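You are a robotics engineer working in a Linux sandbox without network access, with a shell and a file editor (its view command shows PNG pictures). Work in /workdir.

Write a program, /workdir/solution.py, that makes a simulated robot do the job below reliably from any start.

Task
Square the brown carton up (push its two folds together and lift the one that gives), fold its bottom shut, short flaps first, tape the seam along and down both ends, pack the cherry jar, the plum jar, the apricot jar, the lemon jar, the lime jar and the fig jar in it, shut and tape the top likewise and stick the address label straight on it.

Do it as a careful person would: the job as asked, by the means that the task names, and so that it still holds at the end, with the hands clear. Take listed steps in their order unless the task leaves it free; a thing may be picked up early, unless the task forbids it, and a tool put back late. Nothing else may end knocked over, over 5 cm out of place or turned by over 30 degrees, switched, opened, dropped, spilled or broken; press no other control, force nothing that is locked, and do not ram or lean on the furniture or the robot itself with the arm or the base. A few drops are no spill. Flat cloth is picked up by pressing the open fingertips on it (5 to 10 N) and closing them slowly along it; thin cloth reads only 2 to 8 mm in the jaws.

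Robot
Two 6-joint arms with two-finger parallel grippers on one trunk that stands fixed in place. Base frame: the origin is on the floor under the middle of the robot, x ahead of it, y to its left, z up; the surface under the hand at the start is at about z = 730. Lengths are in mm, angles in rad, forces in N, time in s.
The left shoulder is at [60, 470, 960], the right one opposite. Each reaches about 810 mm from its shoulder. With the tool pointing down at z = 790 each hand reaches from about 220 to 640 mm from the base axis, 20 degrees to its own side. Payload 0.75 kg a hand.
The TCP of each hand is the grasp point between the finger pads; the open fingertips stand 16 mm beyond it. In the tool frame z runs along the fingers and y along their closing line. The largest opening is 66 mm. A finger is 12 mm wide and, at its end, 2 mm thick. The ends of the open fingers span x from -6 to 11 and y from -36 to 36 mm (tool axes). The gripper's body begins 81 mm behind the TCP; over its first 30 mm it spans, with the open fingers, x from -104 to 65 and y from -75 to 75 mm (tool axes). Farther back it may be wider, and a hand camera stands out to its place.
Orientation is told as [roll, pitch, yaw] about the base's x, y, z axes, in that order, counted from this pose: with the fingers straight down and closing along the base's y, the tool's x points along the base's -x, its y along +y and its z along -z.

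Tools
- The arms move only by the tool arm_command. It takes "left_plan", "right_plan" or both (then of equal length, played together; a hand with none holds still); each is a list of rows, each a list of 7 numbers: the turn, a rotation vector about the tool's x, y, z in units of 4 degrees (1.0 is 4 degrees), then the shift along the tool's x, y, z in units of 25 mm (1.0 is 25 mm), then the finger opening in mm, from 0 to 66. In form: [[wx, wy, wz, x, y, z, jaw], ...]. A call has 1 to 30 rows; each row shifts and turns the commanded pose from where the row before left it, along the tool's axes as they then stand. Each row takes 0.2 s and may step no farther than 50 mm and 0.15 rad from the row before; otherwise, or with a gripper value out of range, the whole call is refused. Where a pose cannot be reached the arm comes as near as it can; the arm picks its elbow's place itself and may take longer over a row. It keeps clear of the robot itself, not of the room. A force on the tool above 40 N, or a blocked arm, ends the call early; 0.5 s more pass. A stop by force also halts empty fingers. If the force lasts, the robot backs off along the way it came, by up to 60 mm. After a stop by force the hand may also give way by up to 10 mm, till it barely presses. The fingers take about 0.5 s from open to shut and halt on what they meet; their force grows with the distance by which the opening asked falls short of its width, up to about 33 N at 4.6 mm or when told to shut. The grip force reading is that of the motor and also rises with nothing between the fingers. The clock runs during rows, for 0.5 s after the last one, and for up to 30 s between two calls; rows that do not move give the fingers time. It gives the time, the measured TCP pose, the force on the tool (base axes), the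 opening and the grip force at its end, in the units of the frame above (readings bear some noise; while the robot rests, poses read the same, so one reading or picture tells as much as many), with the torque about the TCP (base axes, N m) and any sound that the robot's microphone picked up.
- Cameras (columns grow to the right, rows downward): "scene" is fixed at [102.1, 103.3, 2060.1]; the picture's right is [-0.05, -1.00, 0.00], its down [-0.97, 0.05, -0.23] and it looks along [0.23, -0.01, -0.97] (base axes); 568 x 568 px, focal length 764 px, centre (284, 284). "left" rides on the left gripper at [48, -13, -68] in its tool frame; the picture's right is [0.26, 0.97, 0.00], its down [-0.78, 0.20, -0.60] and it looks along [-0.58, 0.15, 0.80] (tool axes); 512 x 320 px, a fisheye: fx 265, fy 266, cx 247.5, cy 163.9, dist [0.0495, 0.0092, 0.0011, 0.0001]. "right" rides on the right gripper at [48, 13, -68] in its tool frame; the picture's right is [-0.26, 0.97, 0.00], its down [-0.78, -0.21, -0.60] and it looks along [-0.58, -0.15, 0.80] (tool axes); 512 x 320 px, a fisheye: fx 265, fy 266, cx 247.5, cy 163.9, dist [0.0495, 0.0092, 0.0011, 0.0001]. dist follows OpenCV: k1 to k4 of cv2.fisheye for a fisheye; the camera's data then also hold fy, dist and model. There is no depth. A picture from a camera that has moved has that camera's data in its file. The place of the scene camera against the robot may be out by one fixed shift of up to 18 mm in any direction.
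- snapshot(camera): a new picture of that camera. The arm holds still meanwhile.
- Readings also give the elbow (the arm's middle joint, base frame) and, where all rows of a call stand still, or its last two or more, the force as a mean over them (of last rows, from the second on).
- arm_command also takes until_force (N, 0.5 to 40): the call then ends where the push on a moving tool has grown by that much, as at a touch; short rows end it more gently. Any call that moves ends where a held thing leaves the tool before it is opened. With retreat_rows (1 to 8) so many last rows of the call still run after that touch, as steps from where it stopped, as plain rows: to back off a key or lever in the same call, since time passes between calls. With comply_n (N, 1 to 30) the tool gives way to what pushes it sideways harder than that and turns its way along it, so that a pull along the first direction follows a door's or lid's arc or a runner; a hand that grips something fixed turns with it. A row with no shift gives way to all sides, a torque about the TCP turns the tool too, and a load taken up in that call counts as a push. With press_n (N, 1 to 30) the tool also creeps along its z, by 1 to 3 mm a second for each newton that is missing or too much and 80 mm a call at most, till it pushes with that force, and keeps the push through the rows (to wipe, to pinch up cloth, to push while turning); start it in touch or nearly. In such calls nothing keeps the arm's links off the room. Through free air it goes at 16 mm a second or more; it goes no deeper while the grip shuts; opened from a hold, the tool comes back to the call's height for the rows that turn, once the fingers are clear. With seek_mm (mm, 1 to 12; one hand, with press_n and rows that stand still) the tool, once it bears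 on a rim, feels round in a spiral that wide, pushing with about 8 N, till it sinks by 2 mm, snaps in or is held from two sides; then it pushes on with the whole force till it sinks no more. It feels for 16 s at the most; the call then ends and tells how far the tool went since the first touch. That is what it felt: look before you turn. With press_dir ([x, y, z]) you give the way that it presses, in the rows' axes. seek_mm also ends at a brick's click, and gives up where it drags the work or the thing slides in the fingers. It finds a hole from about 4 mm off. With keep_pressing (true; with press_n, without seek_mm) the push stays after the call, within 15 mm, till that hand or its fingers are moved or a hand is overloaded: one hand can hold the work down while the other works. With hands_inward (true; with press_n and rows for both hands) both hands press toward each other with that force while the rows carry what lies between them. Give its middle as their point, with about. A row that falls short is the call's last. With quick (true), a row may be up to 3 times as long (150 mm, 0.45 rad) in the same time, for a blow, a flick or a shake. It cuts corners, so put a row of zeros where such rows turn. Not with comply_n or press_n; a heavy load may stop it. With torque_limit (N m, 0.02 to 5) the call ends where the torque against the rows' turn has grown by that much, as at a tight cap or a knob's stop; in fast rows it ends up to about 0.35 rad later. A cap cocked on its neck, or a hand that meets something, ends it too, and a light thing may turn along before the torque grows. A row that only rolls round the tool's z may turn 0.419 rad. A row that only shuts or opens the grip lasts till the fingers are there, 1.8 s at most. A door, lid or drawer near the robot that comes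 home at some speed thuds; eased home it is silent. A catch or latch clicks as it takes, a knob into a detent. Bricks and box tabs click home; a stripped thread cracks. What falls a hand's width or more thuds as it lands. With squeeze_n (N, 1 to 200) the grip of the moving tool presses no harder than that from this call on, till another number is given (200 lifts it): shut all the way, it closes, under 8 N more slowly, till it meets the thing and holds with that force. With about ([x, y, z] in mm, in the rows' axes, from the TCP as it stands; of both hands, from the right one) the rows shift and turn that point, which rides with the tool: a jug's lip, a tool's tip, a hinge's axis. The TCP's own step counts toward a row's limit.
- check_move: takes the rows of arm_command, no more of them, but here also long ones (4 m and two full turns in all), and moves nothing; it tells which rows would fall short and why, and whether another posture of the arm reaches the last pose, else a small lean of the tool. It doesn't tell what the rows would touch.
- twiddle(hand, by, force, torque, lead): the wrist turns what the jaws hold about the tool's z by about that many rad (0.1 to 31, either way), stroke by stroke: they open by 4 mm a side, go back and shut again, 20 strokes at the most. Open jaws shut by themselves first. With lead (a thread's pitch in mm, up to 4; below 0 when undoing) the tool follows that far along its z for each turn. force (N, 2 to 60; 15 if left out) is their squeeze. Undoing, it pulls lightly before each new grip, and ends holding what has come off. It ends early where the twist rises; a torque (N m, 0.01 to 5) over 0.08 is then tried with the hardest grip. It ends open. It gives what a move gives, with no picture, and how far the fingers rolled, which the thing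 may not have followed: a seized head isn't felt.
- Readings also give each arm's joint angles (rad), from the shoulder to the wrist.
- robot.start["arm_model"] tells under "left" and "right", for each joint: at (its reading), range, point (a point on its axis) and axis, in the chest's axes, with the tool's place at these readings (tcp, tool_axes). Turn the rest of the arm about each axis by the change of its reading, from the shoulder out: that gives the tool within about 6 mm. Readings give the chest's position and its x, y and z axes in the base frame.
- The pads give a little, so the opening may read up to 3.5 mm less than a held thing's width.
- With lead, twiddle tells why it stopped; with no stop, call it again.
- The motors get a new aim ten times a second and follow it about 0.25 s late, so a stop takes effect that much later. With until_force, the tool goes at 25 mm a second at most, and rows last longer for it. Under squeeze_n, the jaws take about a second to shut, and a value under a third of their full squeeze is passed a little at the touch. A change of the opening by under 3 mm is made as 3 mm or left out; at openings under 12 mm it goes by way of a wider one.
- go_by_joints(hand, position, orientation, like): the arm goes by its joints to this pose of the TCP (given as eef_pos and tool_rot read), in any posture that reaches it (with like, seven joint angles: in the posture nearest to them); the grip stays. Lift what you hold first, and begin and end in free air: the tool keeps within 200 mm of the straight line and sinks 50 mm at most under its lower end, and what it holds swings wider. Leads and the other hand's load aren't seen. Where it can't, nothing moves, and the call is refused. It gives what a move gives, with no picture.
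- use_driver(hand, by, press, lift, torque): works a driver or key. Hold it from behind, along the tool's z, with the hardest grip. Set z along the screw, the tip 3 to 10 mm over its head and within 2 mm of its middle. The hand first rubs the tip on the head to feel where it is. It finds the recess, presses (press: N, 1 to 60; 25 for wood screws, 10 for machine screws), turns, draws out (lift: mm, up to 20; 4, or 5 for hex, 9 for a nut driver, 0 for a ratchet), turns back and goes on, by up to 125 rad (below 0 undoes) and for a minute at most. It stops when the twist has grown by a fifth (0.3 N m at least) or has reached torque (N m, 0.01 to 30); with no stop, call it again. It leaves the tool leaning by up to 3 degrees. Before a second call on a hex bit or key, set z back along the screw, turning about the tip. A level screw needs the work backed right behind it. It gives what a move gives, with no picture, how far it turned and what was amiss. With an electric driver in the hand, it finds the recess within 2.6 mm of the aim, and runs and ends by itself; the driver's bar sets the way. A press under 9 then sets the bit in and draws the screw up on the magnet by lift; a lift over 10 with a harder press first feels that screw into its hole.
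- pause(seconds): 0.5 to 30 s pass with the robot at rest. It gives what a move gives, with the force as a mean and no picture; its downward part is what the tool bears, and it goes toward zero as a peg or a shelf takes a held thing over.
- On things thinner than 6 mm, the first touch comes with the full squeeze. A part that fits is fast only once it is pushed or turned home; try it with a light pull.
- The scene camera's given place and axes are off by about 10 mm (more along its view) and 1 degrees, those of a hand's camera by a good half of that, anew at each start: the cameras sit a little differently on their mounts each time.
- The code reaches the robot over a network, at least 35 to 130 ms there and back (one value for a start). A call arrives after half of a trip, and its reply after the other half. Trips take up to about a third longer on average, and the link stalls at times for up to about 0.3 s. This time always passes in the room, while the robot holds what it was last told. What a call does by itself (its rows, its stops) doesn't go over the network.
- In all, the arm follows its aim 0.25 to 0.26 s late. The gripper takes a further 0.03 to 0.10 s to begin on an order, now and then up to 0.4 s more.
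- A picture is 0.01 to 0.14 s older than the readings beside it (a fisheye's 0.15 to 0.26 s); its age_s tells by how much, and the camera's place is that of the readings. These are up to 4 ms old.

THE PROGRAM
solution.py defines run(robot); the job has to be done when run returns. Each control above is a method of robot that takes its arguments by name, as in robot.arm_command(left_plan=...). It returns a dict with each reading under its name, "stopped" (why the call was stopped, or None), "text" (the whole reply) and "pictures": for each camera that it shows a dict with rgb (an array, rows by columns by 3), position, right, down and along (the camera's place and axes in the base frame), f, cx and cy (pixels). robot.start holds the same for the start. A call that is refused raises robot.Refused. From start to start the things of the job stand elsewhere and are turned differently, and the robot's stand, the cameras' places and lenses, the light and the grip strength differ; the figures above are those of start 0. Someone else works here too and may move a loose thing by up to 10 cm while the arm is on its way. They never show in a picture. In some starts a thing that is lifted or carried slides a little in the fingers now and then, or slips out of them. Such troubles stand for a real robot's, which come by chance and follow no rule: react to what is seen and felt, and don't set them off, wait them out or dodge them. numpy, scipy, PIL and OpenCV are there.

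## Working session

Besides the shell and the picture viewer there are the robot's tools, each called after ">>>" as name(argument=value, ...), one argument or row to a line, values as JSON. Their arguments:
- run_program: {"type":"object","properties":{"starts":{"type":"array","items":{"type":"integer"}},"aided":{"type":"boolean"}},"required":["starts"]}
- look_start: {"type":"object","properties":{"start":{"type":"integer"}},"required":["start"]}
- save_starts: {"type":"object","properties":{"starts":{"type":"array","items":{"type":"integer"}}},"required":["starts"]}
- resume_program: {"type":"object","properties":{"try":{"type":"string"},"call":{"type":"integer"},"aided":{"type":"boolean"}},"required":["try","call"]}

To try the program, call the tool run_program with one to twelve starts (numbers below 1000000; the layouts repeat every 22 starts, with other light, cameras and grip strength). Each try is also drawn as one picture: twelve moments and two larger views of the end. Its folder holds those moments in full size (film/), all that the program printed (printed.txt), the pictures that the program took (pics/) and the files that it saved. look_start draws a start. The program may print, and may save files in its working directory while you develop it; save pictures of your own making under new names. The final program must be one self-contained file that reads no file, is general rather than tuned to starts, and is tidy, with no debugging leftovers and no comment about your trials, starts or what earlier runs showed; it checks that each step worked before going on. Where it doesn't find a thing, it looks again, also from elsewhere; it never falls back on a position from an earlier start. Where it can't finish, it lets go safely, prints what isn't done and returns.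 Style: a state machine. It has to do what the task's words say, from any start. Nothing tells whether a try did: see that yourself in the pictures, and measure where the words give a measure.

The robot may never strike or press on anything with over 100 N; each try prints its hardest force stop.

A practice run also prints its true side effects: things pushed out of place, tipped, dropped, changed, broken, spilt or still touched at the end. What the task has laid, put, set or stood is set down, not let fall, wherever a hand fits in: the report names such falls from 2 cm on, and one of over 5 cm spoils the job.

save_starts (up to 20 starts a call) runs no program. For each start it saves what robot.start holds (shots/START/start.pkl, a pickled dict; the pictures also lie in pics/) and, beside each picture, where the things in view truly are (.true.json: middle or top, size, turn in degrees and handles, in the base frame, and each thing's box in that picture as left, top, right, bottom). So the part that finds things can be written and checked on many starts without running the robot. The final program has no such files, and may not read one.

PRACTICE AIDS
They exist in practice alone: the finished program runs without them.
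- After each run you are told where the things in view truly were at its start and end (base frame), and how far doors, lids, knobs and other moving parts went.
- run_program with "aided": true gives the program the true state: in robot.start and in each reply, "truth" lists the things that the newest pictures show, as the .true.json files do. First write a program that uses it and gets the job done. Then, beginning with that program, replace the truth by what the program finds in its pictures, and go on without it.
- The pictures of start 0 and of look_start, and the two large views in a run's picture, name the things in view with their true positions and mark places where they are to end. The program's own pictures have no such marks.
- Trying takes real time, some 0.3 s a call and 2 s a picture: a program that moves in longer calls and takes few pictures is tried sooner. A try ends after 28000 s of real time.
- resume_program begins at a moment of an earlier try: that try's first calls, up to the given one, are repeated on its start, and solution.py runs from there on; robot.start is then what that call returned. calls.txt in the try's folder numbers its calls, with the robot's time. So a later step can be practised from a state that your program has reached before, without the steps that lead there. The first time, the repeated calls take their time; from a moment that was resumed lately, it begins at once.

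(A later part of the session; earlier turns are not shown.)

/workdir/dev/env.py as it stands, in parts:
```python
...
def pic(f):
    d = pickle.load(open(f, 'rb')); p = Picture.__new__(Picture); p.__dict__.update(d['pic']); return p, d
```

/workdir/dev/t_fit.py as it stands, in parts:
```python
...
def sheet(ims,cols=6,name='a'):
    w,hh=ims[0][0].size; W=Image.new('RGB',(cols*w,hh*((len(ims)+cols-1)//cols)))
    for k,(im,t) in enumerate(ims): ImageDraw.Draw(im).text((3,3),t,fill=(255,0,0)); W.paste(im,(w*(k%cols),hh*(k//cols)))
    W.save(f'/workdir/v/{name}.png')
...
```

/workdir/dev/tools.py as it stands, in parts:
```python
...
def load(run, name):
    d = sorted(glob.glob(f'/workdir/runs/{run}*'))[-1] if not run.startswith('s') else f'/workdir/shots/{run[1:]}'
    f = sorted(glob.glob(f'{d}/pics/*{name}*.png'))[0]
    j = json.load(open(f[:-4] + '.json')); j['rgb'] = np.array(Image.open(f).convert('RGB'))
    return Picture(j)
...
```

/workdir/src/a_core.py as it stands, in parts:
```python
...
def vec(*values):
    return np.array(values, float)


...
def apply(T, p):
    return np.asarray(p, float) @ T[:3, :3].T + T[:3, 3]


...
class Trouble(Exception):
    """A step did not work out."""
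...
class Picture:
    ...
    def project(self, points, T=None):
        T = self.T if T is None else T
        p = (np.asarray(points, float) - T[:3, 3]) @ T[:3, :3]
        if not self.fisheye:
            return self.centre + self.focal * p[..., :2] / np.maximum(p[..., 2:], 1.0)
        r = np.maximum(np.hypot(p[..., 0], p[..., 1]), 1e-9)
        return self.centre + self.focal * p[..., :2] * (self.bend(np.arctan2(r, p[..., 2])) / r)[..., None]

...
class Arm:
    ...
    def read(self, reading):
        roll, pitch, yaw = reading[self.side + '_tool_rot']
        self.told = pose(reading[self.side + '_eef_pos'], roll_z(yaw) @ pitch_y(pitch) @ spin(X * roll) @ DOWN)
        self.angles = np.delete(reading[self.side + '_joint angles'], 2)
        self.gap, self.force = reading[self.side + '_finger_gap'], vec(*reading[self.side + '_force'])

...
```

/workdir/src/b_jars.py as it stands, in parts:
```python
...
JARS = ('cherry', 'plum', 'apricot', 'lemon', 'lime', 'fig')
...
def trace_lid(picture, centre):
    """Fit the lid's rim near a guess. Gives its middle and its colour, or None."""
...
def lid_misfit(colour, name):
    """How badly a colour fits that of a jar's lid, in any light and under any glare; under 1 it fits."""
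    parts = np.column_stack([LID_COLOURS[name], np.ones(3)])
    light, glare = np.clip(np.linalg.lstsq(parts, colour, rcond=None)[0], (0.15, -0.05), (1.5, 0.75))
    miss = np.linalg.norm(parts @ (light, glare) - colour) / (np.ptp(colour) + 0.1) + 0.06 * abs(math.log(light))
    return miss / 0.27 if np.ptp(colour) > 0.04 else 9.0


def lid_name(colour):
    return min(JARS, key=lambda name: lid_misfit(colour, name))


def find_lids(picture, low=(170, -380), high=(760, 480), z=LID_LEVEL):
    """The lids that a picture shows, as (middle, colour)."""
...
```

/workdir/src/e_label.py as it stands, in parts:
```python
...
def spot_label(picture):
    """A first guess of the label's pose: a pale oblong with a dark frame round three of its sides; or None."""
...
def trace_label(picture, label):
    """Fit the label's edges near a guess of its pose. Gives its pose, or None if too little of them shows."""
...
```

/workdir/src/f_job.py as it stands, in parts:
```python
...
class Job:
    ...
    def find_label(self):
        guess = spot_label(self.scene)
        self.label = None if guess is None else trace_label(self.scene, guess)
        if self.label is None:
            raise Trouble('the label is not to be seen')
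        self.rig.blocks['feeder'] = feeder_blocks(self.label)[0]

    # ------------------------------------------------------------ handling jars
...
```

```bash
cd /workdir && cat src/c_travel.py src/e_gun.py src/e_label.py dev/harness.py dev/mk.py
```

```text
# ---------------------------------------------------------------- travel through free air

PARK = vec(0.55, -0.35, 1.93, 0, 1.56, 0)
# Balls that cover a hand: x, y, z in tool axes, and the radius.
HAND_BALLS = np.array([[2, -34, 8, 9], [2, 34, 8, 9], [-6, -42, -35, 20], [-6, 42, -35, 20], [-8, -58, -92, 22], [-8, 58, -92, 22],
                       [-8, 0, -105, 36], [47, 0, -84, 22], [-80, 0, -100, 30], [0, 0, -155, 45], [0, 0, -205, 45]], float)


class Block:
    """A box-shaped obstacle: its pose and its half sizes, and a radius by which it is larger all round."""

    def __init__(self, T, half, radius=0.0):
        self.into, self.half, self.radius = inv(T), np.asarray(half, float), radius

    def distance(self, points):
        out = np.abs(apply(self.into, points)) - self.half
        return np.linalg.norm(np.maximum(out, 0), axis=-1) + np.minimum(out.max(-1), 0) - self.radius


def is_clear(path, blocks, balls=HAND_BALLS):
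    """Whether the hand keeps off the blocks in all of these poses."""
    points = np.array([apply(T, balls[:, :3]) for T in path])
    return all(np.min(block.distance(points) - balls[:, 3]) > 4 for block in blocks)


ROOM = [Block(pose([500, 0, 640]), [900, 900, 140]),  # the table and the low things on it
        Block(pose([0, 0, 740]), [172, 900, 98]),  # the robot's stand
        Block(pose([790, 350, 800], turn(Y, 35)), [70, 330, 250])]  # the leaflet


def arm_balls(side, q, load=()):
    T, joints, _ = chain(side, q)
    balls = np.vstack([HAND_BALLS, *load])
    forearm = np.linspace(joints[2], joints[3], 4, endpoint=False)
    return np.vstack([apply(T, balls[:, :3]), forearm]), np.append(balls[:, 3], [42] * 4)


def other(side):
    return 'right' if side == 'left' else 'left'


class Traveller(Rig):
    """A rig that finds its own way between the places where it works."""

    def __init__(self, robot):
        super().__init__(robot)
        self.blocks, self.loads = {}, {side: () for side in SIDE}

    def clearance(self, side, q, beside=None):
        points, radii = arm_balls(side, q, self.loads[side])
        room = min(np.min(block.distance(points) - radii) for block in [*ROOM, *self.blocks.values()])
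        theirs, sizes = arm_balls(other(side), self[other(side)].goal if beside is None else beside, self.loads[other(side)])
        return min(room, np.min(np.linalg.norm(points[:, None] - theirs, axis=-1) - radii[:, None] - sizes))

    def ease(self, side, q, path):
        """The least margin from the joints' ends, a straight wrist and the furniture on the way from posture q through the poses."""
        worst = 0.35
        for A, B in zip(path[:1] + path, path):
            for T in between(A, B, steps(A, B, 40, 8)):
                last, q = q, nearest_posture(side, T, q)
                if q is None:
                    return -1.0
                points, radii = arm_balls(side, q - self[side].offset, self.loads[side])
                room = min(np.min(block.distance(points) - radii) for block in ROOM[1:])
                worst = min(worst, margin(side, q - self[side].offset), 2 * wrist_bend(last, q)[0] - 0.1, 0.1 + room / 100)
        return worst

    def best(self, side, path):
        return max((self.ease(side, q, path) for q in postures(side, path[0])), default=-1)

    def can(self, side, paths, least=0.25):
        return any(self.ease(side, q, path) > least for path in paths for q in postures(side, path[0])[:1])

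    def prefer(self, side, paths):
        """The first of the paths that the arm follows with ease; all of them if there is no such one."""
        return next(([path] for path in paths if self.can(side, [path], 0.2)), paths)

    def entry(self, side, paths):
        """Of equally good paths, the one that the arm follows best, and the posture in which to begin it."""
        options = []
        for path in paths:
            for q in postures(side, path[0]):
                room = self.ease(side, q, path)
                if room > 0.04:
                    flipped = q[4] < 0.15
                    options.append((room * 8 - np.abs(q - PARK)[3:].sum() / 3 - 2 * flipped, q, path))
        if not options:
            raise Trouble(f'the {side} hand has no way to work at {np.round(paths[0][0][:3, 3])}')
        return max(options, key=lambda option: option[0])[1:]

    def raised(self, side, q, height):
        """Postures that have the tool of posture q higher up."""
        T = forward(side, q)
        options = [nearest_posture(side, shifted(T, (max(height - T[2, 3], 0)) * Z + toward), q)
                   for toward in (0 * Z, 70 * unit((shoulder(side) - T[:3, 3]) * (1, 1, 0)))]
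        return [option for option in options if margin(side, option) > 0.08 and option[4] * q[4] > 0][:1]

    def route(self, side, q):
        start = self[side].goal
        routes = [[q]]
        for height in (940, 1040, 1120):
            up, down = self.raised(side, start, height), self.raised(side, q, height)
            routes += [down + [q], up + [q], up + down + [q], up + [PARK] + down + [q]]
        floor = min(20, self.clearance(side, start) - 2, self.clearance(side, q) - 2)

        def cost(stops):
            legs = list(zip([start] + stops, stops))
            room = min(self.clearance(side, p) for a, b in legs for p in np.linspace(a, b, 11))
            return max(floor - room, 0) + sum(np.max(np.abs(b - a) * (2, 2, 2, 1, 1, 1)) + 0.1 for a, b in legs)

        return min(routes, key=cost)

    def track(self, side, stops):
        """The postures, row by row, on the way through the stops."""
        track, pace = [self[side].goal], 0.65 if len(self.loads[side]) else 1.0
        for q in stops:
            n = max(steps(forward(side, track[-1]), forward(side, q), 42 * pace, 7.5 * pace), math.ceil(np.abs(q - track[-1]).max() / 0.2))
            track += list(np.linspace(track[-1], q, n + 1)[1:])
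        return track[1:]

    def follow(self, side, stops, jaw):
        """Go through the stops. Rows cannot take the wrist through straight, so there it goes by its joints."""
        start, ahead = self[side].goal, []
        for stop in stops:
            if start[4] * stop[4] < 0:
                straight, bend = start + (stop - start) * start[4] / (start[4] - stop[4]), np.eye(6)[4] * np.sign(stop[4])
                self.play({side: self.track(side, ahead + [straight - 0.3 * bend])}, jaw, NO_PUSH)
                self.go_by_joints(side, straight + 0.3 * bend)
                ahead = []
            start, ahead = stop, ahead + [stop]
        self.play({side: self.track(side, ahead)}, jaw, NO_PUSH)

    def travel(self, jaw=None, **goals):
        """Bring one hand or both to postures, keeping clear of the room and of each other."""
        if len(goals) == 2 and all(q[4] * self[side].goal[4] > 0 for side, q in goals.items()):
            tracks = {side: self.track(side, self.route(side, q)) for side, q in goals.items()}
            n = max(map(len, tracks.values()))
            tracks = {side: track + track[-1:] * (n - len(track)) for side, track in tracks.items()}
            apiece = min(self.clearance(side, q, PARK) for side in tracks for q in tracks[side])
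            if min(self.clearance('left', a, b) for a, b in zip(tracks['left'], tracks['right'])) > min(15, apiece - 1):
                return self.play(tracks, jaw, NO_PUSH)
        for side, q in goals.items():
            self.follow(side, self.route(side, q), jaw)

    def begin(self, jaw=None, **choices):
        """Travel to the first pose of the best of each hand's paths. Gives the paths that were chosen."""
        chosen = {side: self.entry(side, paths) for side, paths in choices.items()}
        self.travel(jaw, **{side: q for side, (q, _) in chosen.items()})
        self.settle(*chosen)
        return [path for _, path in chosen.values()]

    def park(self, *sides):
        sides = [side for side in sides or SIDE if np.abs(self[side].goal - PARK).max() > 0.05]
        if sides:
            self.travel(**{side: PARK for side in sides})


def either_roll(path):
    """A path, and the same with the fingers changing places."""
    return [list(path), [T @ pose(0 * Z, turn(Z, 180)) for T in path]]


# ---------------------------------------------------------------- the tape gun
# Its frame is in the roller's middle: x away from the handle, y to the side of the roll, z along the roller.


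def gun_grip(droop):
    """The gun's pose in the tool's axes when it hangs so far from square to the fingers."""
    return pose(-4 * Z, turn(Y, -droop) @ turn(X, 180)) @ pose([182, -32, 0])


GUN_GRASP = inv(gun_grip(35))  # slanted, so that the gun's weight can turn it but little before its handle meets the hand
GUN_BALLS = np.array([[0, 0, 0, 28], [-20, 25, 0, 28], [-106, 58, 0, 58], [-200, 32, 0, 20], [-280, 32, 0, 20]], float)


def gun_load(grip):
    return np.column_stack([apply(grip, GUN_BALLS[:, :3]), GUN_BALLS[:, 3]])


GRIP_YIELD = 2.5  # degrees for each N m
BY_WALL, ON_TOP = 120.5, 14.5  # the roller's middle when it touches an end wall or the top
# The stages of taping: the roller's place along the seam and its height, the gun's slant, and the force on the roller.
# The roller would stick at the carton's edges, so at each of them it leaves the carton and lands anew.
ROLLER_WAY = {'to near end': [(-160, 40, 95, 0, 0), (-129, -55, 95, 0, 0)],
              'near end': [(-BY_WALL, -55, 95, -6, 0), (-BY_WALL, -30, 95, -6, 0), (-BY_WALL, 0, 95, -6, 0)],
              'to top': [(-126, 14, 95, 0, 0), (-116, 30, 92, 0, 0), (-95, 24, 92, 0, 0)],
              'first half': [(-95, ON_TOP, 92, 0, 1), (-93, ON_TOP, 92, 0, 6), (-70, ON_TOP, 92, 0, 8), (-10, ON_TOP, 86, 0, 8)],
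              'second half': [(50, ON_TOP, 83, 0, 8), (102, ON_TOP, 80, 0, 8)],
              'to far end': [(112, 24, 76, 0, 0), (128, 20, 62, 0, 0), (132, 4, 46, 0, 0), (128, -10, 36, 0, 0)],
              'far end': [(BY_WALL, -12, 36, 7, 0), (BY_WALL, -35, 36, 7, 0), (BY_WALL, -60, 36, 7, 0)],
              'cut': [(BY_WALL, -58, 56, 7, 0)],
              'away': [(145, -45, 54, 0, 0), (145, 70, 54, 0, 0)]}


# ---------------------------------------------------------------- the label
# Its frame is in its middle, x from the end that overhangs the feeder to the other one.

LABEL_HALF, LABEL_LEVEL = vec(57, 38), TABLE + 75


def feeder_blocks(label):
    """The feeder, and the end of the label that stands out from it."""
    return [Block(label @ pose([24, 0, -38]), [60, 61, 38]), Block(label, [*LABEL_HALF, 1])]


LABEL_TILT, LABEL_PINCH = 22, vec(-40, 0, 0)


def label_holds(side):
    """Poses, in the label's frame, in which a hand pinches the free end from its own side."""
    return [tip(LABEL_PINCH, turn(Y, LABEL_TILT) @ turn(Z, -SIDE[side] * swing) @ aim(X, up * Z)) for swing in (30, 15, 45, 60, 75, 0) for up in (1, -1)]


def peel_path(label, hold):
    before = backed(hold, 35)
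    return [label @ T for T in (shifted(before, 70 * Z), before, hold, shifted(hold, vec(-8, 0, 25)), shifted(hold, vec(0, 0, 110)))]


def lay_path(place, hold):
    """The far end of the label meets the carton first; the hand comes down about that end, and draws out."""
    arc = [about(LABEL_HALF[0] * X, Y, a) @ about(LABEL_PINCH, Y, -a) @ hold for a in (40, 22, 12, 4)]
    return [place @ T for T in (*arc, shifted(arc[-1], vec(-45, 0, 10)))]


def spot_label(picture):
    """A first guess of the label's pose: a pale oblong with a dark frame round three of its sides; or None."""
    step, reach = 3.0, 29
    colours, shown, points = plan_view(picture, (360, -400), (840, 320), LABEL_LEVEL, step)
    light = np.where(shown, np.clip(colours.min(2), 0.4, 1.3), 0.8).astype(np.float32)
    grid = np.stack(np.meshgrid(*[np.arange(-reach, reach + 1) * step] * 2, [0], indexing='ij'), -1)[:, :, 0]
    best = 0.5, None
    for yaw in range(-48, 49, 4):
        a, b, _ = np.moveaxis(grid @ turn(Z, yaw), -1, 0)
        inside = (np.abs(a) < LABEL_HALF[0] - 1) & (np.abs(b) < LABEL_HALF[1] - 1) & (a > -20)
        frame = (-20 < a) & (a < 78) & (np.abs(b) < 56) & ((a > LABEL_HALF[0] + 1) | (np.abs(b) > LABEL_HALF[1] + 1))
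        score = cv2.filter2D(light, -1, (inside / inside.sum() - frame / frame.sum()).astype(np.float32))
        if score.max() > best[0]:
            best = score.max(), pose(points[np.unravel_index(score.argmax(), score.shape)], turn(Z, yaw))
    return best[1]


def trace_label(picture, label):
    """Fit the label's edges near a guess of its pose. Gives its pose, or None if too little of them shows."""
    light = balanced(picture).min(2)
    spots = [(a, b) for a in np.linspace(-50, 50, 15) for b in (-38, 38)] + [(a, b) for a in (-57, 57) for b in np.linspace(-32, 32, 11)]
    spots = np.array([(a, b, 0) for a, b in spots])
    outward = np.sign(spots) * (np.abs(spots) == (*LABEL_HALF, 1))
    terms = np.column_stack([outward[:, :2], np.cross(spots, outward)[:, 2]])
    for reach in (12, 6, 4):
        offsets = np.linspace(-reach, reach, 41)
        pixels = picture.project(apply(label, spots[:, None] + outward[:, None] * offsets[:, None]))
        profile = cv2.GaussianBlur(picture.sample(pixels, light), (5, 1), 1.2)
        fall = np.gradient(np.maximum.accumulate(profile[:, ::-1], axis=1), axis=1)[:, ::-1]
        peak = np.maximum(fall - 0.6 * fall.max(1, keepdims=True), 1e-9)
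        edge, seen = peak @ offsets / peak.sum(1), picture.shows(pixels[:, 20]) & (np.ptp(profile, axis=1) > 0.12)
        weight = seen.astype(float)
        for _ in range(8):
            fit = np.linalg.solve(terms.T * weight @ terms + np.diag([0.01, 0.01, 10]), terms.T * weight @ edge)
            miss = edge - terms @ fit
            weight = seen / (1 + (miss / 1.0) ** 2)
        label = label @ pose([*fit[:2], 0], roll_z(fit[2]))
    good = seen & (np.abs(miss) < 2)
    return label if good[:30].sum() > 14 and good[30:].sum() > 6 else None


# ---- dev only
import pickle, sys, types, base64, traceback
np.set_printoptions(precision=2, suppress=True, linewidth=170)
DRY = False
_M = types.ModuleType('sol'); sys.modules['sol'] = _M; _mod = Rig.__module__
for _n, _c in list(globals().items()):
    if isinstance(_c, type) and _c.__module__ == _mod and _n[0] != '_' and _n not in dir(__import__('builtins')): _c.__module__ = 'sol'; setattr(_M, _n, _c)
_call = Rig.call
def _logged(self, name, **a):
    self.n = getattr(self, 'n', 0) + 1
    r = _call(self, name, **a)
    if 'truth' in r: self.truth = {t['name'].replace('brown carton ', ''): t for t in r['truth']}
    if 'time' in r: self.time = r['time']
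    if 'left_force' in r: self.F = {s: r[s + '_force'] for s in SIDE}
    odd = [l[:150] for l in r['text'].split('\n') if l and not l.startswith(('left_', 'right_', 'chest', 'time', 'left joints allow', 'right joints allow', 'hardest press', 'stops so far'))]
    if odd and name not in ('snapshot', 'go_by_joints'): print('  note:', odd)
    return r
Rig.call = _logged
_pic = Rig.picture
def _picture(self, camera):
    p = _pic(self, camera)
    if not DRY:
        pickle.dump(dict(pic=p.__dict__.copy(), truth=getattr(self, 'truth', None), q={s: self[s].q for s in SIDE}, state=getattr(self, 'state', None), fix=getattr(self, 'fix', None),
                         expect=getattr(self, 'expected', None)), open(f'p_{self.n:03d}_{camera}.pkl', 'wb'))
    return p
Rig.picture = _picture
def _ints(v): return np.round(v).astype(int).tolist()
def true_tube(g):
    t = g.truth; th = getattr(g, 'th', 90.0)
    for k in ('left wall', 'right wall'):
        if k in t: th = t[k]['now']
    if 'back wall' in t: th = 180 - t['back wall']['now']
    g.th = th; d = vec(-cos(th), sin(th), 0) * 75; u = 105 * X
    P = {'back wall': d, 'left wall': u, 'right wall': -u}
    for e, s in (('bottom', -1), ('top', 1)):
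        P[f'front {e} flap'] = -d + Z * 56 * s; P[f'back {e} flap'] = d + Z * 56 * s
        P[f'left {e} flap'] = u + Z * 52 * s; P[f'right {e} flap'] = -u + Z * 52 * s
    A = [p for k, p in P.items() if k in t]; B = [t[k]['pivot'] if 'flap' in k else t[k]['centre'] for k in P if k in t]
    if 'inside' in t: A.append(-d + vec(0, 75, -50)); B.append(t['inside']['top'])
    if len(A) < 3: return None
    A = np.array(A); B = np.array(B, float); U, _, V = np.linalg.svd((B - B.mean(0)).T @ (A - A.mean(0)))
    R = U @ np.diag([1, 1, np.linalg.det(U @ V)]) @ V
    return g.fix @ pose(B.mean(0) - R @ A.mean(0), R), th, P
def true_carton(g, guess):
    r = true_tube(g)
    if r is None: return guess
    C, th, P = r
    if abs(C[2, 2]) < 0.7:
        p = apply(C, P['front top flap'] * (1, 1, 0)); L = Lying(p[0], p[1], heading(C[:3, 2]), th); L.tilt = C[2, :3]
        return L
    end = 'top' if C[2, 2] > 0 else 'bottom'; ref = guess.yaw if isinstance(guess, Standing) else 40
    yaw = ref + wrap(heading(C[:3, 0]) - ref, 180); flaps = list(guess.flaps) if isinstance(guess, Standing) else [0] * 4
    for k, p in P.items():
        if end in k and k in g.truth: flaps[round((heading(C[:3, :3] @ (p * (1, 1, 0))) - yaw) / 90) % 4] = g.truth[k]['now']
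    S = Standing(*C[:2, 3], yaw, wrap(heading(C[:3, :3] @ P['back wall']) - yaw - 90, 180), *flaps, rim=guess.rim if isinstance(guess, Standing) else C[2, 3] + 56); S.tilt = vec(*C[2, :2], C[2, 3] + 56)
    return S
def _show(c): return f"{type(c).__name__[0]}{_ints(c.values)}" + (f" t{np.round(c.tilt, 2).tolist()}" if hasattr(c, 'tilt') else '')
def _note(self, tag):
    g = self.rig; t = f"  [{getattr(g, 'time', 0):.0f}] {tag}"
    for s in SIDE:
        m = g[s]; A = m.at
        if np.abs(m.goal - PARK).max() > 0.06: t += f" {s[0].upper()} e{_ints(A[:3,3]-m.aimed[:3,3])} {apart(A,m.aimed)[1]:.0f}d F{_ints(g.F[s])} g{m.gap:.0f}"
    if not DRY and hasattr(g, 'fix') and self.carton is not None: t += ' ' + _show(true_carton(g, self.carton))
    if not DRY and len(g.loads['left']) and 'red tape gun' in g.truth and hasattr(self, 'gun_grip'):
        B = inv(true_carton(g, self.carton).T) @ true_gun(g, g['left'].at[:3, :3] @ self.gun_grip[:3, :3]); t += f" roller{_ints(B[:3, 3])} h{math.degrees(math.atan2(-B[2, 0], -B[0, 0])):.0f} ax{_ints(57 * B[[0, 2], 2])}"
    if not DRY and not QUIET: print(t.replace(', ', ','))
Job.note = _note
_expect = Job.expect
def _expect2(self, c): _expect(self, c); self.rig.expected = (type(c).__name__, c.values, getattr(c, 'rim', None))
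Job.expect = _expect2
def _true_look(self, park=True):
    g = self.rig
    if park: g.park()
    if DRY: return self.expect(self.carton or Lying(*DRY_FLAT))
    self.scene = g.picture('scene')
    if not hasattr(g, 'fix'):
        d = np.array([self.jars[k] - g.truth[k + ' jar']['centre'] for k in self.jars if k + ' jar' in g.truth]); g.fix = pose([*np.median(d, 0)[:2], 0]); print('  fix', g.fix[:2, 3], 'spread', d[:, :2].std(0))
    keep = g.truth
    if true_tube(g) is None:
        for c in ('right', 'left'):
            g.call('snapshot', camera=c)
            if true_tube(g) is not None: break
    self.expect(true_carton(g, self.carton)); print(f"  [{g.time:.0f}] look {_show(self.carton)}".replace(', ', ','))
if not hasattr(Job, 'look') or TRUE_LOOK: Job.look = _true_look
def _dump(job, state):
    g = job.rig; keep = g.robot, g.reading; g.robot = g.reading = None
    sc = job.__dict__.pop('scene', None); job.scene = sc if state in ('make_room', 'pack') else None; pickle.dump((job, state), open(f'ck_{g.n:03d}_{state}.pkl', 'wb')); g.robot, g.reading = keep; job.scene = sc
def run(robot):
    if RESUME:
        job, state = pickle.loads(base64.b64decode(RESUME)); job.rig.robot = robot; job.rig.reading = robot.start
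        for a in job.rig.arms.values(): a.read(robot.start); a.__dict__.setdefault('bearing', np.zeros(3))
        state = FIRST or state; job.__dict__.setdefault('packed', {})
        if job.scene is None and state in ('draw_near', 'pack', 'make_room', 'fetch_label'): job.look()
        if not hasattr(job, 'label'): job.look(); job.find_label(); print('  label', job.label[:3, 3], heading(job.label[:3, 0]))
    else: job, state = Job(robot), 'survey'
    last = None; count = 0
    while state not in ('end', STOP):
        job.rig.state = state; print(f"{state} @{getattr(job.rig, 'n', 0)}"); count = count + 1 if state == last else 0; last = state
        if count > 14: break
        try: state = getattr(job, state)()
        except Trouble as e:
            print('TROUBLE', e, [f.lineno for f in traceback.extract_tb(sys.exc_info()[2])][1:]); job.note('at'); 
            if not DRY: job.rig.picture('scene')
            break
        if not DRY: _dump(job, state)
def true_gun(g, guess):
    t = g.truth.get('red tape gun')
    if not t: return None
    c = np.array(t['centre']); h = np.array(t['handles'][0]); yaw = math.radians(t['yaw'])
    def res(w):
        R = guess @ spin(w)
        return [*(R @ vec(-93.4, -18.3, 0) - (h - c)), 100 * (math.acos(np.clip(R[2, 2], -1, 1)) - math.radians(t['tilt'])), 100 * (R[1, 0] * math.cos(yaw) - R[0, 0] * math.sin(yaw)), *(w * (300 if len(g.loads['left']) else 0.5, 0.5, 0.5))]
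    R = guess @ spin(least_squares(res, np.full(3, 1e-3)).x)
    return g.fix @ pose(c + R @ vec(141.5, -50.5, 0), R)
def _find_gun(self, close=False):
    g = self.rig
    if DRY: return pose([550, 459, 755])
    if not close:
        g.begin(56, left=[[pose([450, 520, 1000], turn(Z, 150) @ DOWN)]]); g.picture('scene')
    g.picture('left'); G = true_gun(g, np.eye(3)); print('  gun', _ints(G[:3, 3]), round(heading(G[:3, 0]))); return G
def _feel_gun(self):
    g = self.rig; A = g['left'].at
    if DRY: H = pose(0 * Z, turn(Y, -8)) @ inv(GUN_GRASP)
    else:
        g.loads['left'] = gun_load(inv(GUN_GRASP)); g.picture('left'); H = inv(A) @ true_gun(g, A[:3, :3] @ inv(GUN_GRASP)[:3, :3]); print('  grip', _ints(H[:3, 3]), _ints(np.degrees(rotvec(H[:3, :3] @ GUN_GRASP[:3, :3]))))
    self.gun_grip = H; g.loads['left'] = gun_load(H)
if not hasattr(Job, 'find_gun') or TRUE_LOOK: Job.find_gun = _find_gun; Job.feel_gun = _feel_gun
_travel = Traveller.travel
def _tr(self, jaw=None, **goals):
    _travel(self, jaw, **goals)
    for s in goals:
        if np.abs(self[s].q - self[s].goal).max() > 0.1: print('  OFF', s, self[s].q, self[s].goal)
Traveller.travel = _tr
"""mk.py [from=RUN:state[:k]] [first=state] [stop=state] [quiet] [see] [extra files] -> solution.py"""
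import sys, glob, base64, os, py_compile
os.chdir('/workdir'); o = dict(a.split('=') for a in sys.argv[1:] if '=' in a); extra = [a for a in sys.argv[1:] if a.endswith('.py')]
src = ''.join(open(f).read() for f in sorted(glob.glob('src/[a-y]_*.py')))
resume = None
if 'from' in o:
    run, state, *k = o['from'].split(':'); d = sorted(glob.glob(f'runs/{run}*'))[-1]
    f = sorted(glob.glob(f'{d}/ck_*_{state}.pkl'))[int(k[0]) if k else 0]; resume = base64.b64encode(open(f, 'rb').read()).decode()
    n = int(os.path.basename(f).split('_')[1]); print('resume', os.path.basename(d), n, open(d + '/calls.txt').read().split('\n')[n - 1])
src += f"\nRESUME = {resume!r}\nFIRST = {o.get('first')!r}\nSTOP = {o.get('stop')!r}\nQUIET = {'quiet' in sys.argv}\nTRUE_LOOK = {'see' not in sys.argv}\n"
src += open('dev/harness.py').read() + ''.join(open(f).read() for f in extra)
open('solution.py', 'w').write(src); py_compile.compile('solution.py', doraise=True)
```

```bash
cd /workdir && python3 - <<'E'
import re
s=open('src/f_job.py').read()
s=s.replace("""        guess = spot_label(self.scene)
        self.label = None if guess is None else trace_label(self.scene, guess)
        if self.label is None:
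            raise Trouble('the label is not to be seen')
""","""        guess = spot_label(self.scene)
        if guess is None:
            raise Trouble('the label is not to be seen')
        traced = trace_label(self.scene, guess)
        self.label = guess if traced is None else traced
""")
open('src/f_job.py','w').write(s)
E
cat dev/t_fit.py dev/env.py dev/layouts.py; cat /tmp/t1.py; python3 dev/mk.py stop=flip quiet; tail -3 runs/089*/calls.txt; for s in 3 7 14 21; do python3 -c "
import json;d=json.load(open('shots/$s/pics/000_scene.json'));print($s,{k:d[k] for k in ('position','along','f')})"; done
```

```text
exec(open('/workdir/dev/env.py').read())
import time
from PIL import Image, ImageDraw
h=open('/workdir/dev/harness.py').read(); exec(h[h.index('def true_tube'):h.index('def _show')])
def overlay(p,c,solids,centre,reach=210):
    v=View(p,centre,reach,reach/140); im=np.clip(v.colours,0,1.2)**0.7/1.14*255; d=v.draw(solids); e=np.zeros(d.shape,bool); e[1:]|=d[1:]!=d[:-1]; e[:,1:]|=d[:,1:]!=d[:,:-1]
    im[e]=0.5*im[e]+(0,60,127); return Image.fromarray(im.astype(np.uint8))
def sorted_plates(p,c): return sorted(c.plates(),key=lambda q:-np.linalg.norm(q.mean(0)-p.T[:3,3]))
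def sheet(ims,cols=6,name='a'):
    w,hh=ims[0][0].size; W=Image.new('RGB',(cols*w,hh*((len(ims)+cols-1)//cols)))
    for k,(im,t) in enumerate(ims): ImageDraw.Draw(im).text((3,3),t,fill=(255,0,0)); W.paste(im,(w*(k%cols),hh*(k//cols)))
    W.save(f'/workdir/v/{name}.png')
def truth_of(d,guess):
    g=types.SimpleNamespace(truth=d['truth'],fix=d['fix'] if d['fix'] is not None else np.eye(4)); 
    if isinstance(guess,Lying): g.th=guess.opening
    c=true_carton(g,guess); return None if c is guess else c
import sys, glob, pickle
exec(''.join(open(f).read() for f in sorted(glob.glob('/workdir/src/[a-y]_*.py'))))
np.set_printoptions(precision=2, suppress=True, linewidth=170)
class _R: start = pickle.load(open('/workdir/shots/0/start.pkl', 'rb'))
job = Job(_R); rig = job.rig
def best(side, paths):
    return max([rig.ease(side, q, p) for p in paths for q in postures(side, p[0])] + [-1])
def limits(side, path):
    q = postures(side, path[0]); 
    if not q: return 'far'
    q = q[0]; out = [q]
    for T in path[1:]:
        q = nearest_posture(side, T, q)
        if q is None: return 'far'
        out.append(q)
    return np.min(out, 0), np.max(out, 0)
import types
M = types.ModuleType('sol'); sys.modules['sol'] = M; M.__dict__.update(globals())
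def ck(run, state, k=0):
    global job, rig
    job, _ = pickle.load(open(sorted(glob.glob(f'/workdir/runs/{run}*/ck_*_{state}.pkl'))[k], 'rb')); rig = job.rig
    for a in rig.arms.values(): a.__dict__.setdefault('bearing', np.zeros(3))
def pic(f):
    d = pickle.load(open(f, 'rb')); p = Picture.__new__(Picture); p.__dict__.update(d['pic']); return p, d
import json,glob,numpy as np,math
from PIL import Image,ImageDraw
def true_things(st): return {t['name'].replace('brown carton ',''):t for c in ('left','right','scene') for t in json.load(open(f'/workdir/shots/{st%22}/pics/000_{c}.true.json'))['things']}
def flat(st):
    t=true_things(st)['inside']; yaw=t['yaw']+90; a=np.array([math.cos(math.radians(yaw)),math.sin(math.radians(yaw))]); b=np.array([-a[1],a[0]])
    return np.array(t['top'][:2])+50*a-75*b,yaw,a,b
if __name__=='__main__':
    W=Image.new('RGB',(6*300,4*230),'white'); s=0.3
    for st in range(22):
        im=Image.new('RGB',(296,226),(235,235,235)); d=ImageDraw.Draw(im); P=lambda p:((680-p[1])*s,(800-p[0])*s)
        c,yaw,a,b=flat(st); T=true_things(st)
        d.polygon([P(c+i*131*a+j*180*b) for i,j in((1,1),(1,-1),(-1,-1),(-1,1))],fill=(190,140,90))
        for k,t in T.items():
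            if 'jar' in k: x,y=P(t['centre']); d.ellipse([x-24*s,y-24*s,x+24*s,y+24*s],fill='red'); d.text((x-4,y-5),k[:2],fill='black')
            if 'label' in k: x,y=P(t['centre']); d.rectangle([x-60*s,y-75*s,x+60*s,y+45*s],outline='black')
            if 'gun' in k: x,y=P(t['centre']); d.ellipse([x-60*s,y-60*s,x+60*s,y+60*s],outline='blue')
        for x in(200,400,600): d.line([P((x,680)),P((x,-300))],fill=(150,150,255))
        for y in(-200,0,200,400): d.line([P((800,y)),P((100,y))],fill=(150,150,255) if y else 'green')
        d.text((2,2),f'{st} c{c.round().astype(int).tolist()} yaw{yaw}',fill='black')
        W.paste(im,(300*(st%6),230*(st//6)))
    W.save('v/a.png')
exec(open('/workdir/dev/t_fit.py').read())
S=lambda pl,*f,rim=917: Standing(*pl,0,*f,rim=rim)
L=[('042s0:026',Lying(400,240,3,2)),('052s0:065',Lying(384,156,-12,88)),('053s0:077',S(FOLD_PLACE,0,0,0,0)),('054s0:088',S(FOLD_PLACE,20,0,0,0)),('054s0:099',S(FOLD_PLACE,20,0,20,0)),('054s0:108',S(FOLD_PLACE,82,0,82,0)),('055s0:131',S(TAPE_PLACE,85,0,85,31)),('057s0:142',S(TAPE_PLACE,85,31,85,31)),('057s0:152',S(TAPE_PLACE,85,51,85,51)),('059s0:187',S(TAPE_PLACE,90,90,90,90)),('070s0:300',S(TAPE_PLACE,90,90,90,90)),('079s0:334',S(FLIP_PLACE,0,0,0,0,rim=845)),('079s0:394',S(PACK_PLACE,0,-44,0,-44,rim=845)),('079s0:407',OPEN_CARTON),('079s0:579',OPEN_CARTON),('086s0:590',S(PACK_PLACE,78,-44,78,-44,rim=845)),('089s0:601',S(SHUT_PLACE,78,-2,78,-44,rim=845)),('089s0:669',S(SHUT_PLACE,90,90,90,90,rim=845))]
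ims=[]
for n,g in L:
    p,d=pic(f'/workdir/runs/{n[:3]}_start0/p_{n[6:]}_scene.pkl'); t0=time.process_time(); c,ok=fit_carton(p,g); t=truth_of(d,g)
    print(n,d['state'],f'{ok:.3f} {time.process_time()-t0:.1f}s',np.round(c.values).astype(int),None if t is None else np.round(c.values-t.values,1))
    ims.append((overlay(p,c,sorted_plates(p,c),np.vstack(c.plates()).mean(0)),n))
sheet(ims)
778 1340.9 s snapshot
779 1343.6 s arm_command
780 1343.8 s snapshot
3 {'position': [99.3, 42.6, 1674.8], 'along': [0.4112, 0.0804, -0.908], 'f': 542.6}
7 {'position': [226.4, -237.9, 1672.0], 'along': [0.1748, 0.3484, -0.9209], 'f': 512.8}
14 {'position': [-500.5, -1780.5, 2164.0], 'along': [0.3809, 0.745, -0.5477], 'f': 780.3}
21 {'position': [263.0, 388.4, 1739.2], 'along': [0.2393, -0.1834, -0.9535], 'f': 492.2}
```

>>> run_program(
  starts=[14,7,3],
  aided=true,
)

```text
start 14: the program ran to its end; ended at 180 s after 136 calls; force stops 0; side effects: none; picture: runs/090_start14/film.png
truly, at the start (base frame, mm): cherry jar middle [359.0, -1.0, 753.0], turned 149.0 degrees; brown carton inside top [431.0, 351.0, 808.0], turned -128.0 degrees; plum jar middle [496.0, -199.0, 753.0], turned 54.0 degrees; apricot jar middle [432.0, -75.0, 753.0], turned -180.0 degrees; lemon jar middle [354.0, -158.0, 753.0], turned -41.0 degrees; lime jar middle [453.0, 20.0, 753.0], turned -69.0 degrees; fig jar middle [531.0, -53.0, 753.0], turned -21.0 degrees; address label middle [640.0, -84.0, 805.0], turned -81.0 degrees; dipstick middle [280.0, -625.0, 770.0], turned -90.0 degrees; chives seedling middle [495.0, -690.0, 772.0], turned -90.0 degrees; dipstick block middle [280.0, -625.0, 744.0], turned -90.0 degrees; brown carton back wall middle [379.0, 202.0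, 741.0], turned to 178.0 degrees (shut 90.0, open 0.0); basil name plate middle [280.0, -535.0, 754.0], turned -90.0 degrees; brown carton back bottom flap middle [304.0, 260.0, 741.0], turned to 0.0 degrees (shut 90.0, open 0.0); brown carton back top flap middle [453.0, 145.0, 741.0], turned to 0.0 degrees (shut 90.0, open 0.0); planter trough middle [396.0, -490.0, 761.0], turned -90.0 degrees
truly, at the end (base frame, mm): cherry jar middle [573.0, -281.0, 753.0], turned 104.0 degrees; brown carton inside top [431.0, 351.0, 808.0], turned -128.0 degrees; plum jar middle [496.0, -199.0, 753.0], turned 54.0 degrees; apricot jar middle [439.0, -141.0, 753.0], turned 171.0 degrees; lemon jar middle [576.0, -206.0, 753.0], turned -57.0 degrees; lime jar middle [453.0, 20.0, 753.0], turned -69.0 degrees; fig jar middle [531.0, -53.0, 753.0], turned -21.0 degrees; address label middle [640.0, -84.0, 805.0], turned -81.0 degrees; chives name plate middle [280.0, -385.0, 754.0], turned -90.0 degrees; growing cup middle [295.0, -285.0, 752.0], turned -90.0 degrees; thyme name plate middle [280.0, -460.0, 754.0], turned -90.0 degrees; growing cup middle [385.0, -285.0, 752.0], turned -90.0 degrees; brown carton back bottom flap middle [304.0, 260.0, 741.0], turned to 0.0 degrees (shut 90.0, open 0.0); label rack middle [280.0, -460.0, 738.0], turned -90.0 degrees; brown carton right bottom flap middle [289.0, 234.0, 734.0], turned to -0.0 degrees (shut 90.0, open 0.0); brown carton left bottom flap middle [418.0, 399.0, 738.0], turned to 0.0 degrees (shut 90.0, open 0.0)
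truly, parts that move: brown carton back wall turns from 90 (shut) to 0 (open) degrees: 178 at the start, 178 to 178 on the way, 178 at the end; brown carton back bottom flap turns from 90 (shut) to 0 (open) degrees: 0 at the start, 0 to 0 on the way, 0 at the end; brown carton back top flap turns from 90 (shut) to 0 (open) degrees: 0 at the start, 0 to 0 on the way, 0 at the end; brown carton front bottom flap turns from 90 (shut) to 0 (open) degrees: 0 at the start, 0 to 0 on the way, 0 at the end; brown carton left bottom flap turns from 90 (shut) to 0 (open) degrees: 0 at the start, 0 to 0 on the way, 0 at the end; brown carton left top flap turns from 90 (shut) to 0 (open) degrees: 0 at the start, 0 to 0 on the way, 0 at the end; brown carton left wall turns from 90 (shut) to 0 (open) degrees: 2 at the start, 2 to 2 on the way, 2 at the end; brown carton front top flap turns from 90 (shut) to 0 (open) degrees: 0 at the start, 0 to 0 on the way, 0 at the end
survey @0
  fix [6.64 5.29] spread [0.6  0.52]
  [40] look L[477,326,-38,2] t[-0.01,1.0,0.0]
make_room @26
  [78] look L[477,326,-38,2] t[-0.01,1.0,0.0]
make_room @57
  [117] look L[477,326,-38,2] t[0.01,1.0,-0.0]
make_room @88
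  [145] look L[477,326,-38,2] t[0.01,1.0,-0.0]
make_room @108
TROUBLE the lime jar is not where it was seen [1285, 1278, 1264, 1230]

start 7: the program ran to its end; ended at 47 s after 36 calls; force stops 0; side effects: none; picture: runs/090_start7/film.png
truly, at the start (base frame, mm): cherry jar middle [342.0, -253.0, 753.0], turned 133.0 degrees; brown carton inside top [338.0, 264.0, 808.0], turned -115.0 degrees; plum jar middle [524.0, -87.0, 753.0], turned -131.0 degrees; apricot jar middle [569.0, 183.0, 753.0], turned 28.0 degrees; lemon jar middle [442.0, -199.0, 753.0], turned -32.0 degrees; lime jar middle [577.0, -4.0, 753.0], turned 88.0 degrees; fig jar middle [388.0, -88.0, 753.0], turned 173.0 degrees; address label middle [629.0, -173.0, 805.0], turned -81.0 degrees; brown carton back wall middle [320.0, 107.0, 741.0], turned to 178.0 degrees (shut 90.0, open 0.0); brown carton back top flap middle [405.0, 67.0, 741.0], turned to 0.0 degrees (shut 90.0, open 0.0); brown carton left wall middle [396.0, 270.0, 738.0], turned to 2.0 degrees (shut 90.0, open 0.0); brown carton front top flap middle [468.0, 203.0, 732.0], turned to 0.0 degrees (shut 90.0, open 0.0); brown carton left top flap middle [477.0, 232.0, 738.0], turned to 0.0 degrees (shut 90.0, open 0.0); brown carton right wall middle [307.0, 80.0, 734.0], turned to 2.0 degrees (shut 90.0, open 0.0); brown carton right top flap middle [389.0, 42.0, 734.0], turned to -0.0 degrees (shut 90.0, open 0.0); brown carton back bottom flap middle [235.0, 147.0, 741.0], turned to 0.0 degrees (shut 90.0, open 0.0)
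truly, at the end (base frame, mm): cherry jar middle [342.0, -253.0, 753.0], turned 133.0 degrees; brown carton inside top [338.0, 264.0, 808.0], turned -115.0 degrees; plum jar middle [524.0, -87.0, 753.0], turned -131.0 degrees; apricot jar middle [569.0, 183.0, 753.0], turned 28.0 degrees; lemon jar middle [442.0, -199.0, 753.0], turned -32.0 degrees; lime jar middle [577.0, -4.0, 753.0], turned 88.0 degrees; fig jar middle [316.0, -152.0, 753.0], turned 174.0 degrees; address label middle [629.0, -173.0, 805.0], turned -81.0 degrees; growing cup middle [295.0, -335.0, 752.0], turned -90.0 degrees; chives name plate middle [280.0, -435.0, 754.0], turned -90.0 degrees; growing cup middle [385.0, -335.0, 752.0], turned -90.0 degrees; brown carton left bottom flap middle [314.0, 308.0, 738.0], turned to 0.0 degrees (shut 90.0, open 0.0); brown carton front bottom flap middle [298.0, 283.0, 732.0], turned to 0.0 degrees (shut 90.0, open 0.0); thyme name plate middle [280.0, -510.0, 754.0], turned -90.0 degrees; brown carton left wall middle [396.0, 270.0, 738.0], turned to 2.0 degrees (shut 90.0, open 0.0); growing cup middle [475.0, -335.0, 752.0], turned -90.0 degrees
truly, parts that move: brown carton back wall turns from 90 (shut) to 0 (open) degrees: 178 at the start, 178 to 178 on the way, 178 at the end; brown carton back top flap turns from 90 (shut) to 0 (open) degrees: 0 at the start, 0 to 0 on the way, 0 at the end; brown carton left wall turns from 90 (shut) to 0 (open) degrees: 2 at the start, 2 to 2 on the way, 2 at the end; brown carton front top flap turns from 90 (shut) to 0 (open) degrees: 0 at the start, 0 to 0 on the way, 0 at the end; brown carton left top flap turns from 90 (shut) to 0 (open) degrees: 0 at the start, 0 to 0 on the way, 0 at the end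; brown carton right wall turns from 90 (shut) to 0 (open) degrees: 2 at the start, 2 to 2 on the way, 2 at the end; brown carton right top flap turns from 90 (shut) to 0 (open) degrees: -0 at the start, -0 to -0 on the way, -0 at the end; brown carton back bottom flap turns from 90 (shut) to 0 (open) degrees: 0 at the start, 0 to 0 on the way, 0 at the end
survey @0
  fix [ 0.65 -5.12] spread [2.3 1.3]
  [37] look L[384,237,-25,2] t[-0.01,1.0,0.01]
make_room @26
TROUBLE the fig jar is not to be seen [1285, 1278, 1264, 1225, 1193]

start 3: the program ran to its end; ended at 121 s after 91 calls; force stops 0; side effects: none; picture: runs/090_start3/film.png
truly, at the start (base frame, mm): cherry jar middle [279.0, 0.0, 753.0], turned -156.0 degrees; brown carton inside top [398.0, 341.0, 808.0], turned -103.0 degrees; plum jar middle [320.0, -181.0, 753.0], turned 152.0 degrees; apricot jar middle [592.0, 182.0, 753.0], turned 25.0 degrees; lemon jar middle [371.0, -8.0, 753.0], turned 23.0 degrees; lime jar middle [478.0, 18.0, 753.0], turned -12.0 degrees; fig jar middle [509.0, -189.0, 753.0], turned 67.0 degrees; address label middle [626.0, -113.0, 805.0], turned -71.0 degrees; brown carton back bottom flap middle [322.0, 205.0, 741.0], turned to 0.0 degrees (shut 90.0, open 0.0); brown carton left bottom flap middle [365.0, 379.0, 738.0], turned to 0.0 degrees (shut 90.0, open 0.0); brown carton front bottom flap middle [355.0, 351.0, 732.0], turned to 0.0 degrees (shut 90.0, open 0.0); brown carton back wall middle [413.0, 184.0, 741.0], turned to 178.0 degrees (shut 90.0, open 0.0); brown carton left wall middle [453.0, 359.0, 738.0], turned to 2.0 degrees (shut 90.0, open 0.0); brown carton right bottom flap middle [319.0, 174.0, 734.0], turned to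 -0.0 degrees (shut 90.0, open 0.0); brown carton right wall middle [406.0, 154.0, 734.0], turned to 2.0 degrees (shut 90.0, open 0.0); brown carton left top flap middle [541.0, 339.0, 738.0], turned to 0.0 degrees (shut 90.0, open 0.0)
truly, at the end (base frame, mm): cherry jar middle [255.0, -182.0, 753.0], turned -80.0 degrees; brown carton inside top [398.0, 341.0, 808.0], turned -103.0 degrees; plum jar middle [320.0, -181.0, 753.0], turned 152.0 degrees; apricot jar middle [592.0, 182.0, 753.0], turned 25.0 degrees; lemon jar middle [475.0, -104.0, 753.0], turned 8.0 degrees; lime jar middle [478.0, 18.0, 753.0], turned -12.0 degrees; fig jar middle [509.0, -189.0, 753.0], turned 67.0 degrees; address label middle [626.0, -113.0, 805.0], turned -71.0 degrees; chives name plate middle [280.0, -385.0, 754.0], turned -90.0 degrees; growing cup middle [295.0, -285.0, 752.0], turned -90.0 degrees; growing cup middle [385.0, -285.0, 752.0], turned -90.0 degrees; brown carton left bottom flap middle [365.0, 379.0, 738.0], turned to 0.0 degrees (shut 90.0, open 0.0); thyme name plate middle [280.0, -460.0, 754.0], turned -90.0 degrees; brown carton front bottom flap middle [355.0, 351.0, 732.0], turned to 0.0 degrees (shut 90.0, open 0.0); brown carton back bottom flap middle [322.0, 205.0, 741.0], turned to 0.0 degrees (shut 90.0, open 0.0); label rack middle [280.0, -460.0, 738.0], turned -90.0 degrees
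truly, parts that move: brown carton back bottom flap turns from 90 (shut) to 0 (open) degrees: 0 at the start, 0 to 0 on the way, 0 at the end; brown carton left bottom flap turns from 90 (shut) to 0 (open) degrees: 0 at the start, 0 to 0 on the way, 0 at the end; brown carton front bottom flap turns from 90 (shut) to 0 (open) degrees: 0 at the start, 0 to 0 on the way, 0 at the end; brown carton back wall turns from 90 (shut) to 0 (open) degrees: 178 at the start, 178 to 178 on the way, 178 at the end; brown carton left wall turns from 90 (shut) to 0 (open) degrees: 2 at the start, 2 to 2 on the way, 2 at the end; brown carton right bottom flap turns from 90 (shut) to 0 (open) degrees: -0 at the start, -0 to -0 on the way, -0 at the end; brown carton right wall turns from 90 (shut) to 0 (open) degrees: 2 at the start, 2 to 2 on the way, 2 at the end; brown carton left top flap turns from 90 (shut) to 0 (open) degrees: 0 at the start, 0 to 0 on the way, 0 at the end
survey @0
  fix [ 1.11 -4.91] spread [0.56 1.24]
  [37] look L[456,297,-12,90] t[0.44,0.87,0.23]
make_room @26
  [62] look L[448,325,-13,2] t[0.0,1.0,-0.0]
make_room @47
  [90] look L[448,325,-13,2] t[0.0,1.0,-0.0]
make_room @65
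TROUBLE the lime jar is not where it was seen [1285, 1278, 1264, 1230]
```

```bash
cd /workdir && ls runs/090_start14/p_* | tail -12; ls runs/090_start7/p_* | tail -5; ls runs/090_start3/p_* | tail -9; cat > /tmp/t2.py <<'E'
exec(open('/workdir/dev/t_fit.py').read())
ims=[]
for s,k in ((14,7),(7,3),(3,7)):
    for f in sorted(glob.glob(f'/workdir/runs/090_start{s}/p_*.pkl'))[-k:]:
        p,d=pic(f)
        if p.camera=='scene' and s!=7: continue
        im=Image.fromarray(p.rgb); dr=ImageDraw.Draw(im)
        for q,c in find_lids(p):
            x,y=p.project(q); dr.text((x,y),lid_name(c)[:3],fill=(0,255,255))
        for n in JARS:
            t=d['truth'].get(n+' jar')
            if t:
                q=apply(d['fix'],vec(*t['centre'][:2],776)); x,y=p.project(q); dr.ellipse([x-2,y-2,x+2,y+2],fill='white'); l=trace_lid(p,q)
                if n in('lime','fig'): print(f[-24:],n,None if l is None else (np.round(l[0]-q,1),l[1],round(lid_misfit(l[1],n),2)))
        ims.append((im.resize((512,320)) if p.camera!='scene' else im.crop((28,124,540,444)),f[-22:]))
sheet(ims,3)
E
timeout 300 python3 /tmp/t2.py
```

```text
runs/090_start14/p_066_scene.pkl
runs/090_start14/p_072_right.pkl
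runs/090_start14/p_088_scene.pkl
runs/090_start14/p_095_right.pkl
runs/090_start14/p_108_scene.pkl
runs/090_start14/p_115_right.pkl
runs/090_start14/p_117_scene.pkl
runs/090_start14/p_124_right.pkl
runs/090_start14/p_126_scene.pkl
runs/090_start14/p_133_right.pkl
runs/090_start14/p_135_scene.pkl
runs/090_start14/p_136_scene.pkl
runs/090_start7/p_023_right.pkl
runs/090_start7/p_026_scene.pkl
runs/090_start7/p_033_right.pkl
runs/090_start7/p_035_scene.pkl
runs/090_start7/p_036_scene.pkl
runs/090_start3/p_054_right.pkl
runs/090_start3/p_065_scene.pkl
runs/090_start3/p_070_right.pkl
runs/090_start3/p_072_scene.pkl
runs/090_start3/p_079_right.pkl
runs/090_start3/p_081_scene.pkl
runs/090_start3/p_088_right.pkl
runs/090_start3/p_090_scene.pkl
runs/090_start3/p_091_scene.pkl
_start14/p_115_right.pkl lime None
_start14/p_115_right.pkl fig (array([3.3, 0.8, 0. ]), array([0.54, 0.37, 0.31], dtype=float32), np.float64(0.03))
_start14/p_124_right.pkl lime None
_start14/p_124_right.pkl fig (array([3.9, 0.7, 0. ]), array([0.54, 0.38, 0.31], dtype=float32), np.float64(0.02))
_start14/p_133_right.pkl lime None
_start14/p_133_right.pkl fig (array([2.6, 0.2, 0. ]), array([0.54, 0.38, 0.32], dtype=float32), np.float64(0.02))
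0_start7/p_033_right.pkl lime (array([ 1.7, -1.6,  0. ]), array([0.51, 0.68, 0.36], dtype=float32), np.float64(0.49))
0_start7/p_033_right.pkl fig None
0_start7/p_035_scene.pkl lime (array([ 1.7, -1.1,  0. ]), array([0.49, 0.69, 0.34], dtype=float32), np.float64(0.37))
0_start7/p_035_scene.pkl fig (array([-1.3,  2.6,  0. ]), array([0.93, 0.87, 0.86], dtype=float32), np.float64(2.15))
0_start7/p_036_scene.pkl lime (array([ 1.6, -1.2,  0. ]), array([0.49, 0.69, 0.35], dtype=float32), np.float64(0.38))
0_start7/p_036_scene.pkl fig (array([-1.3,  2.6,  0. ]), array([0.93, 0.87, 0.87], dtype=float32), np.float64(2.31))
0_start3/p_070_right.pkl lime None
0_start3/p_070_right.pkl fig None
0_start3/p_079_right.pkl lime None
0_start3/p_079_right.pkl fig None
0_start3/p_088_right.pkl lime None
0_start3/p_088_right.pkl fig None
```

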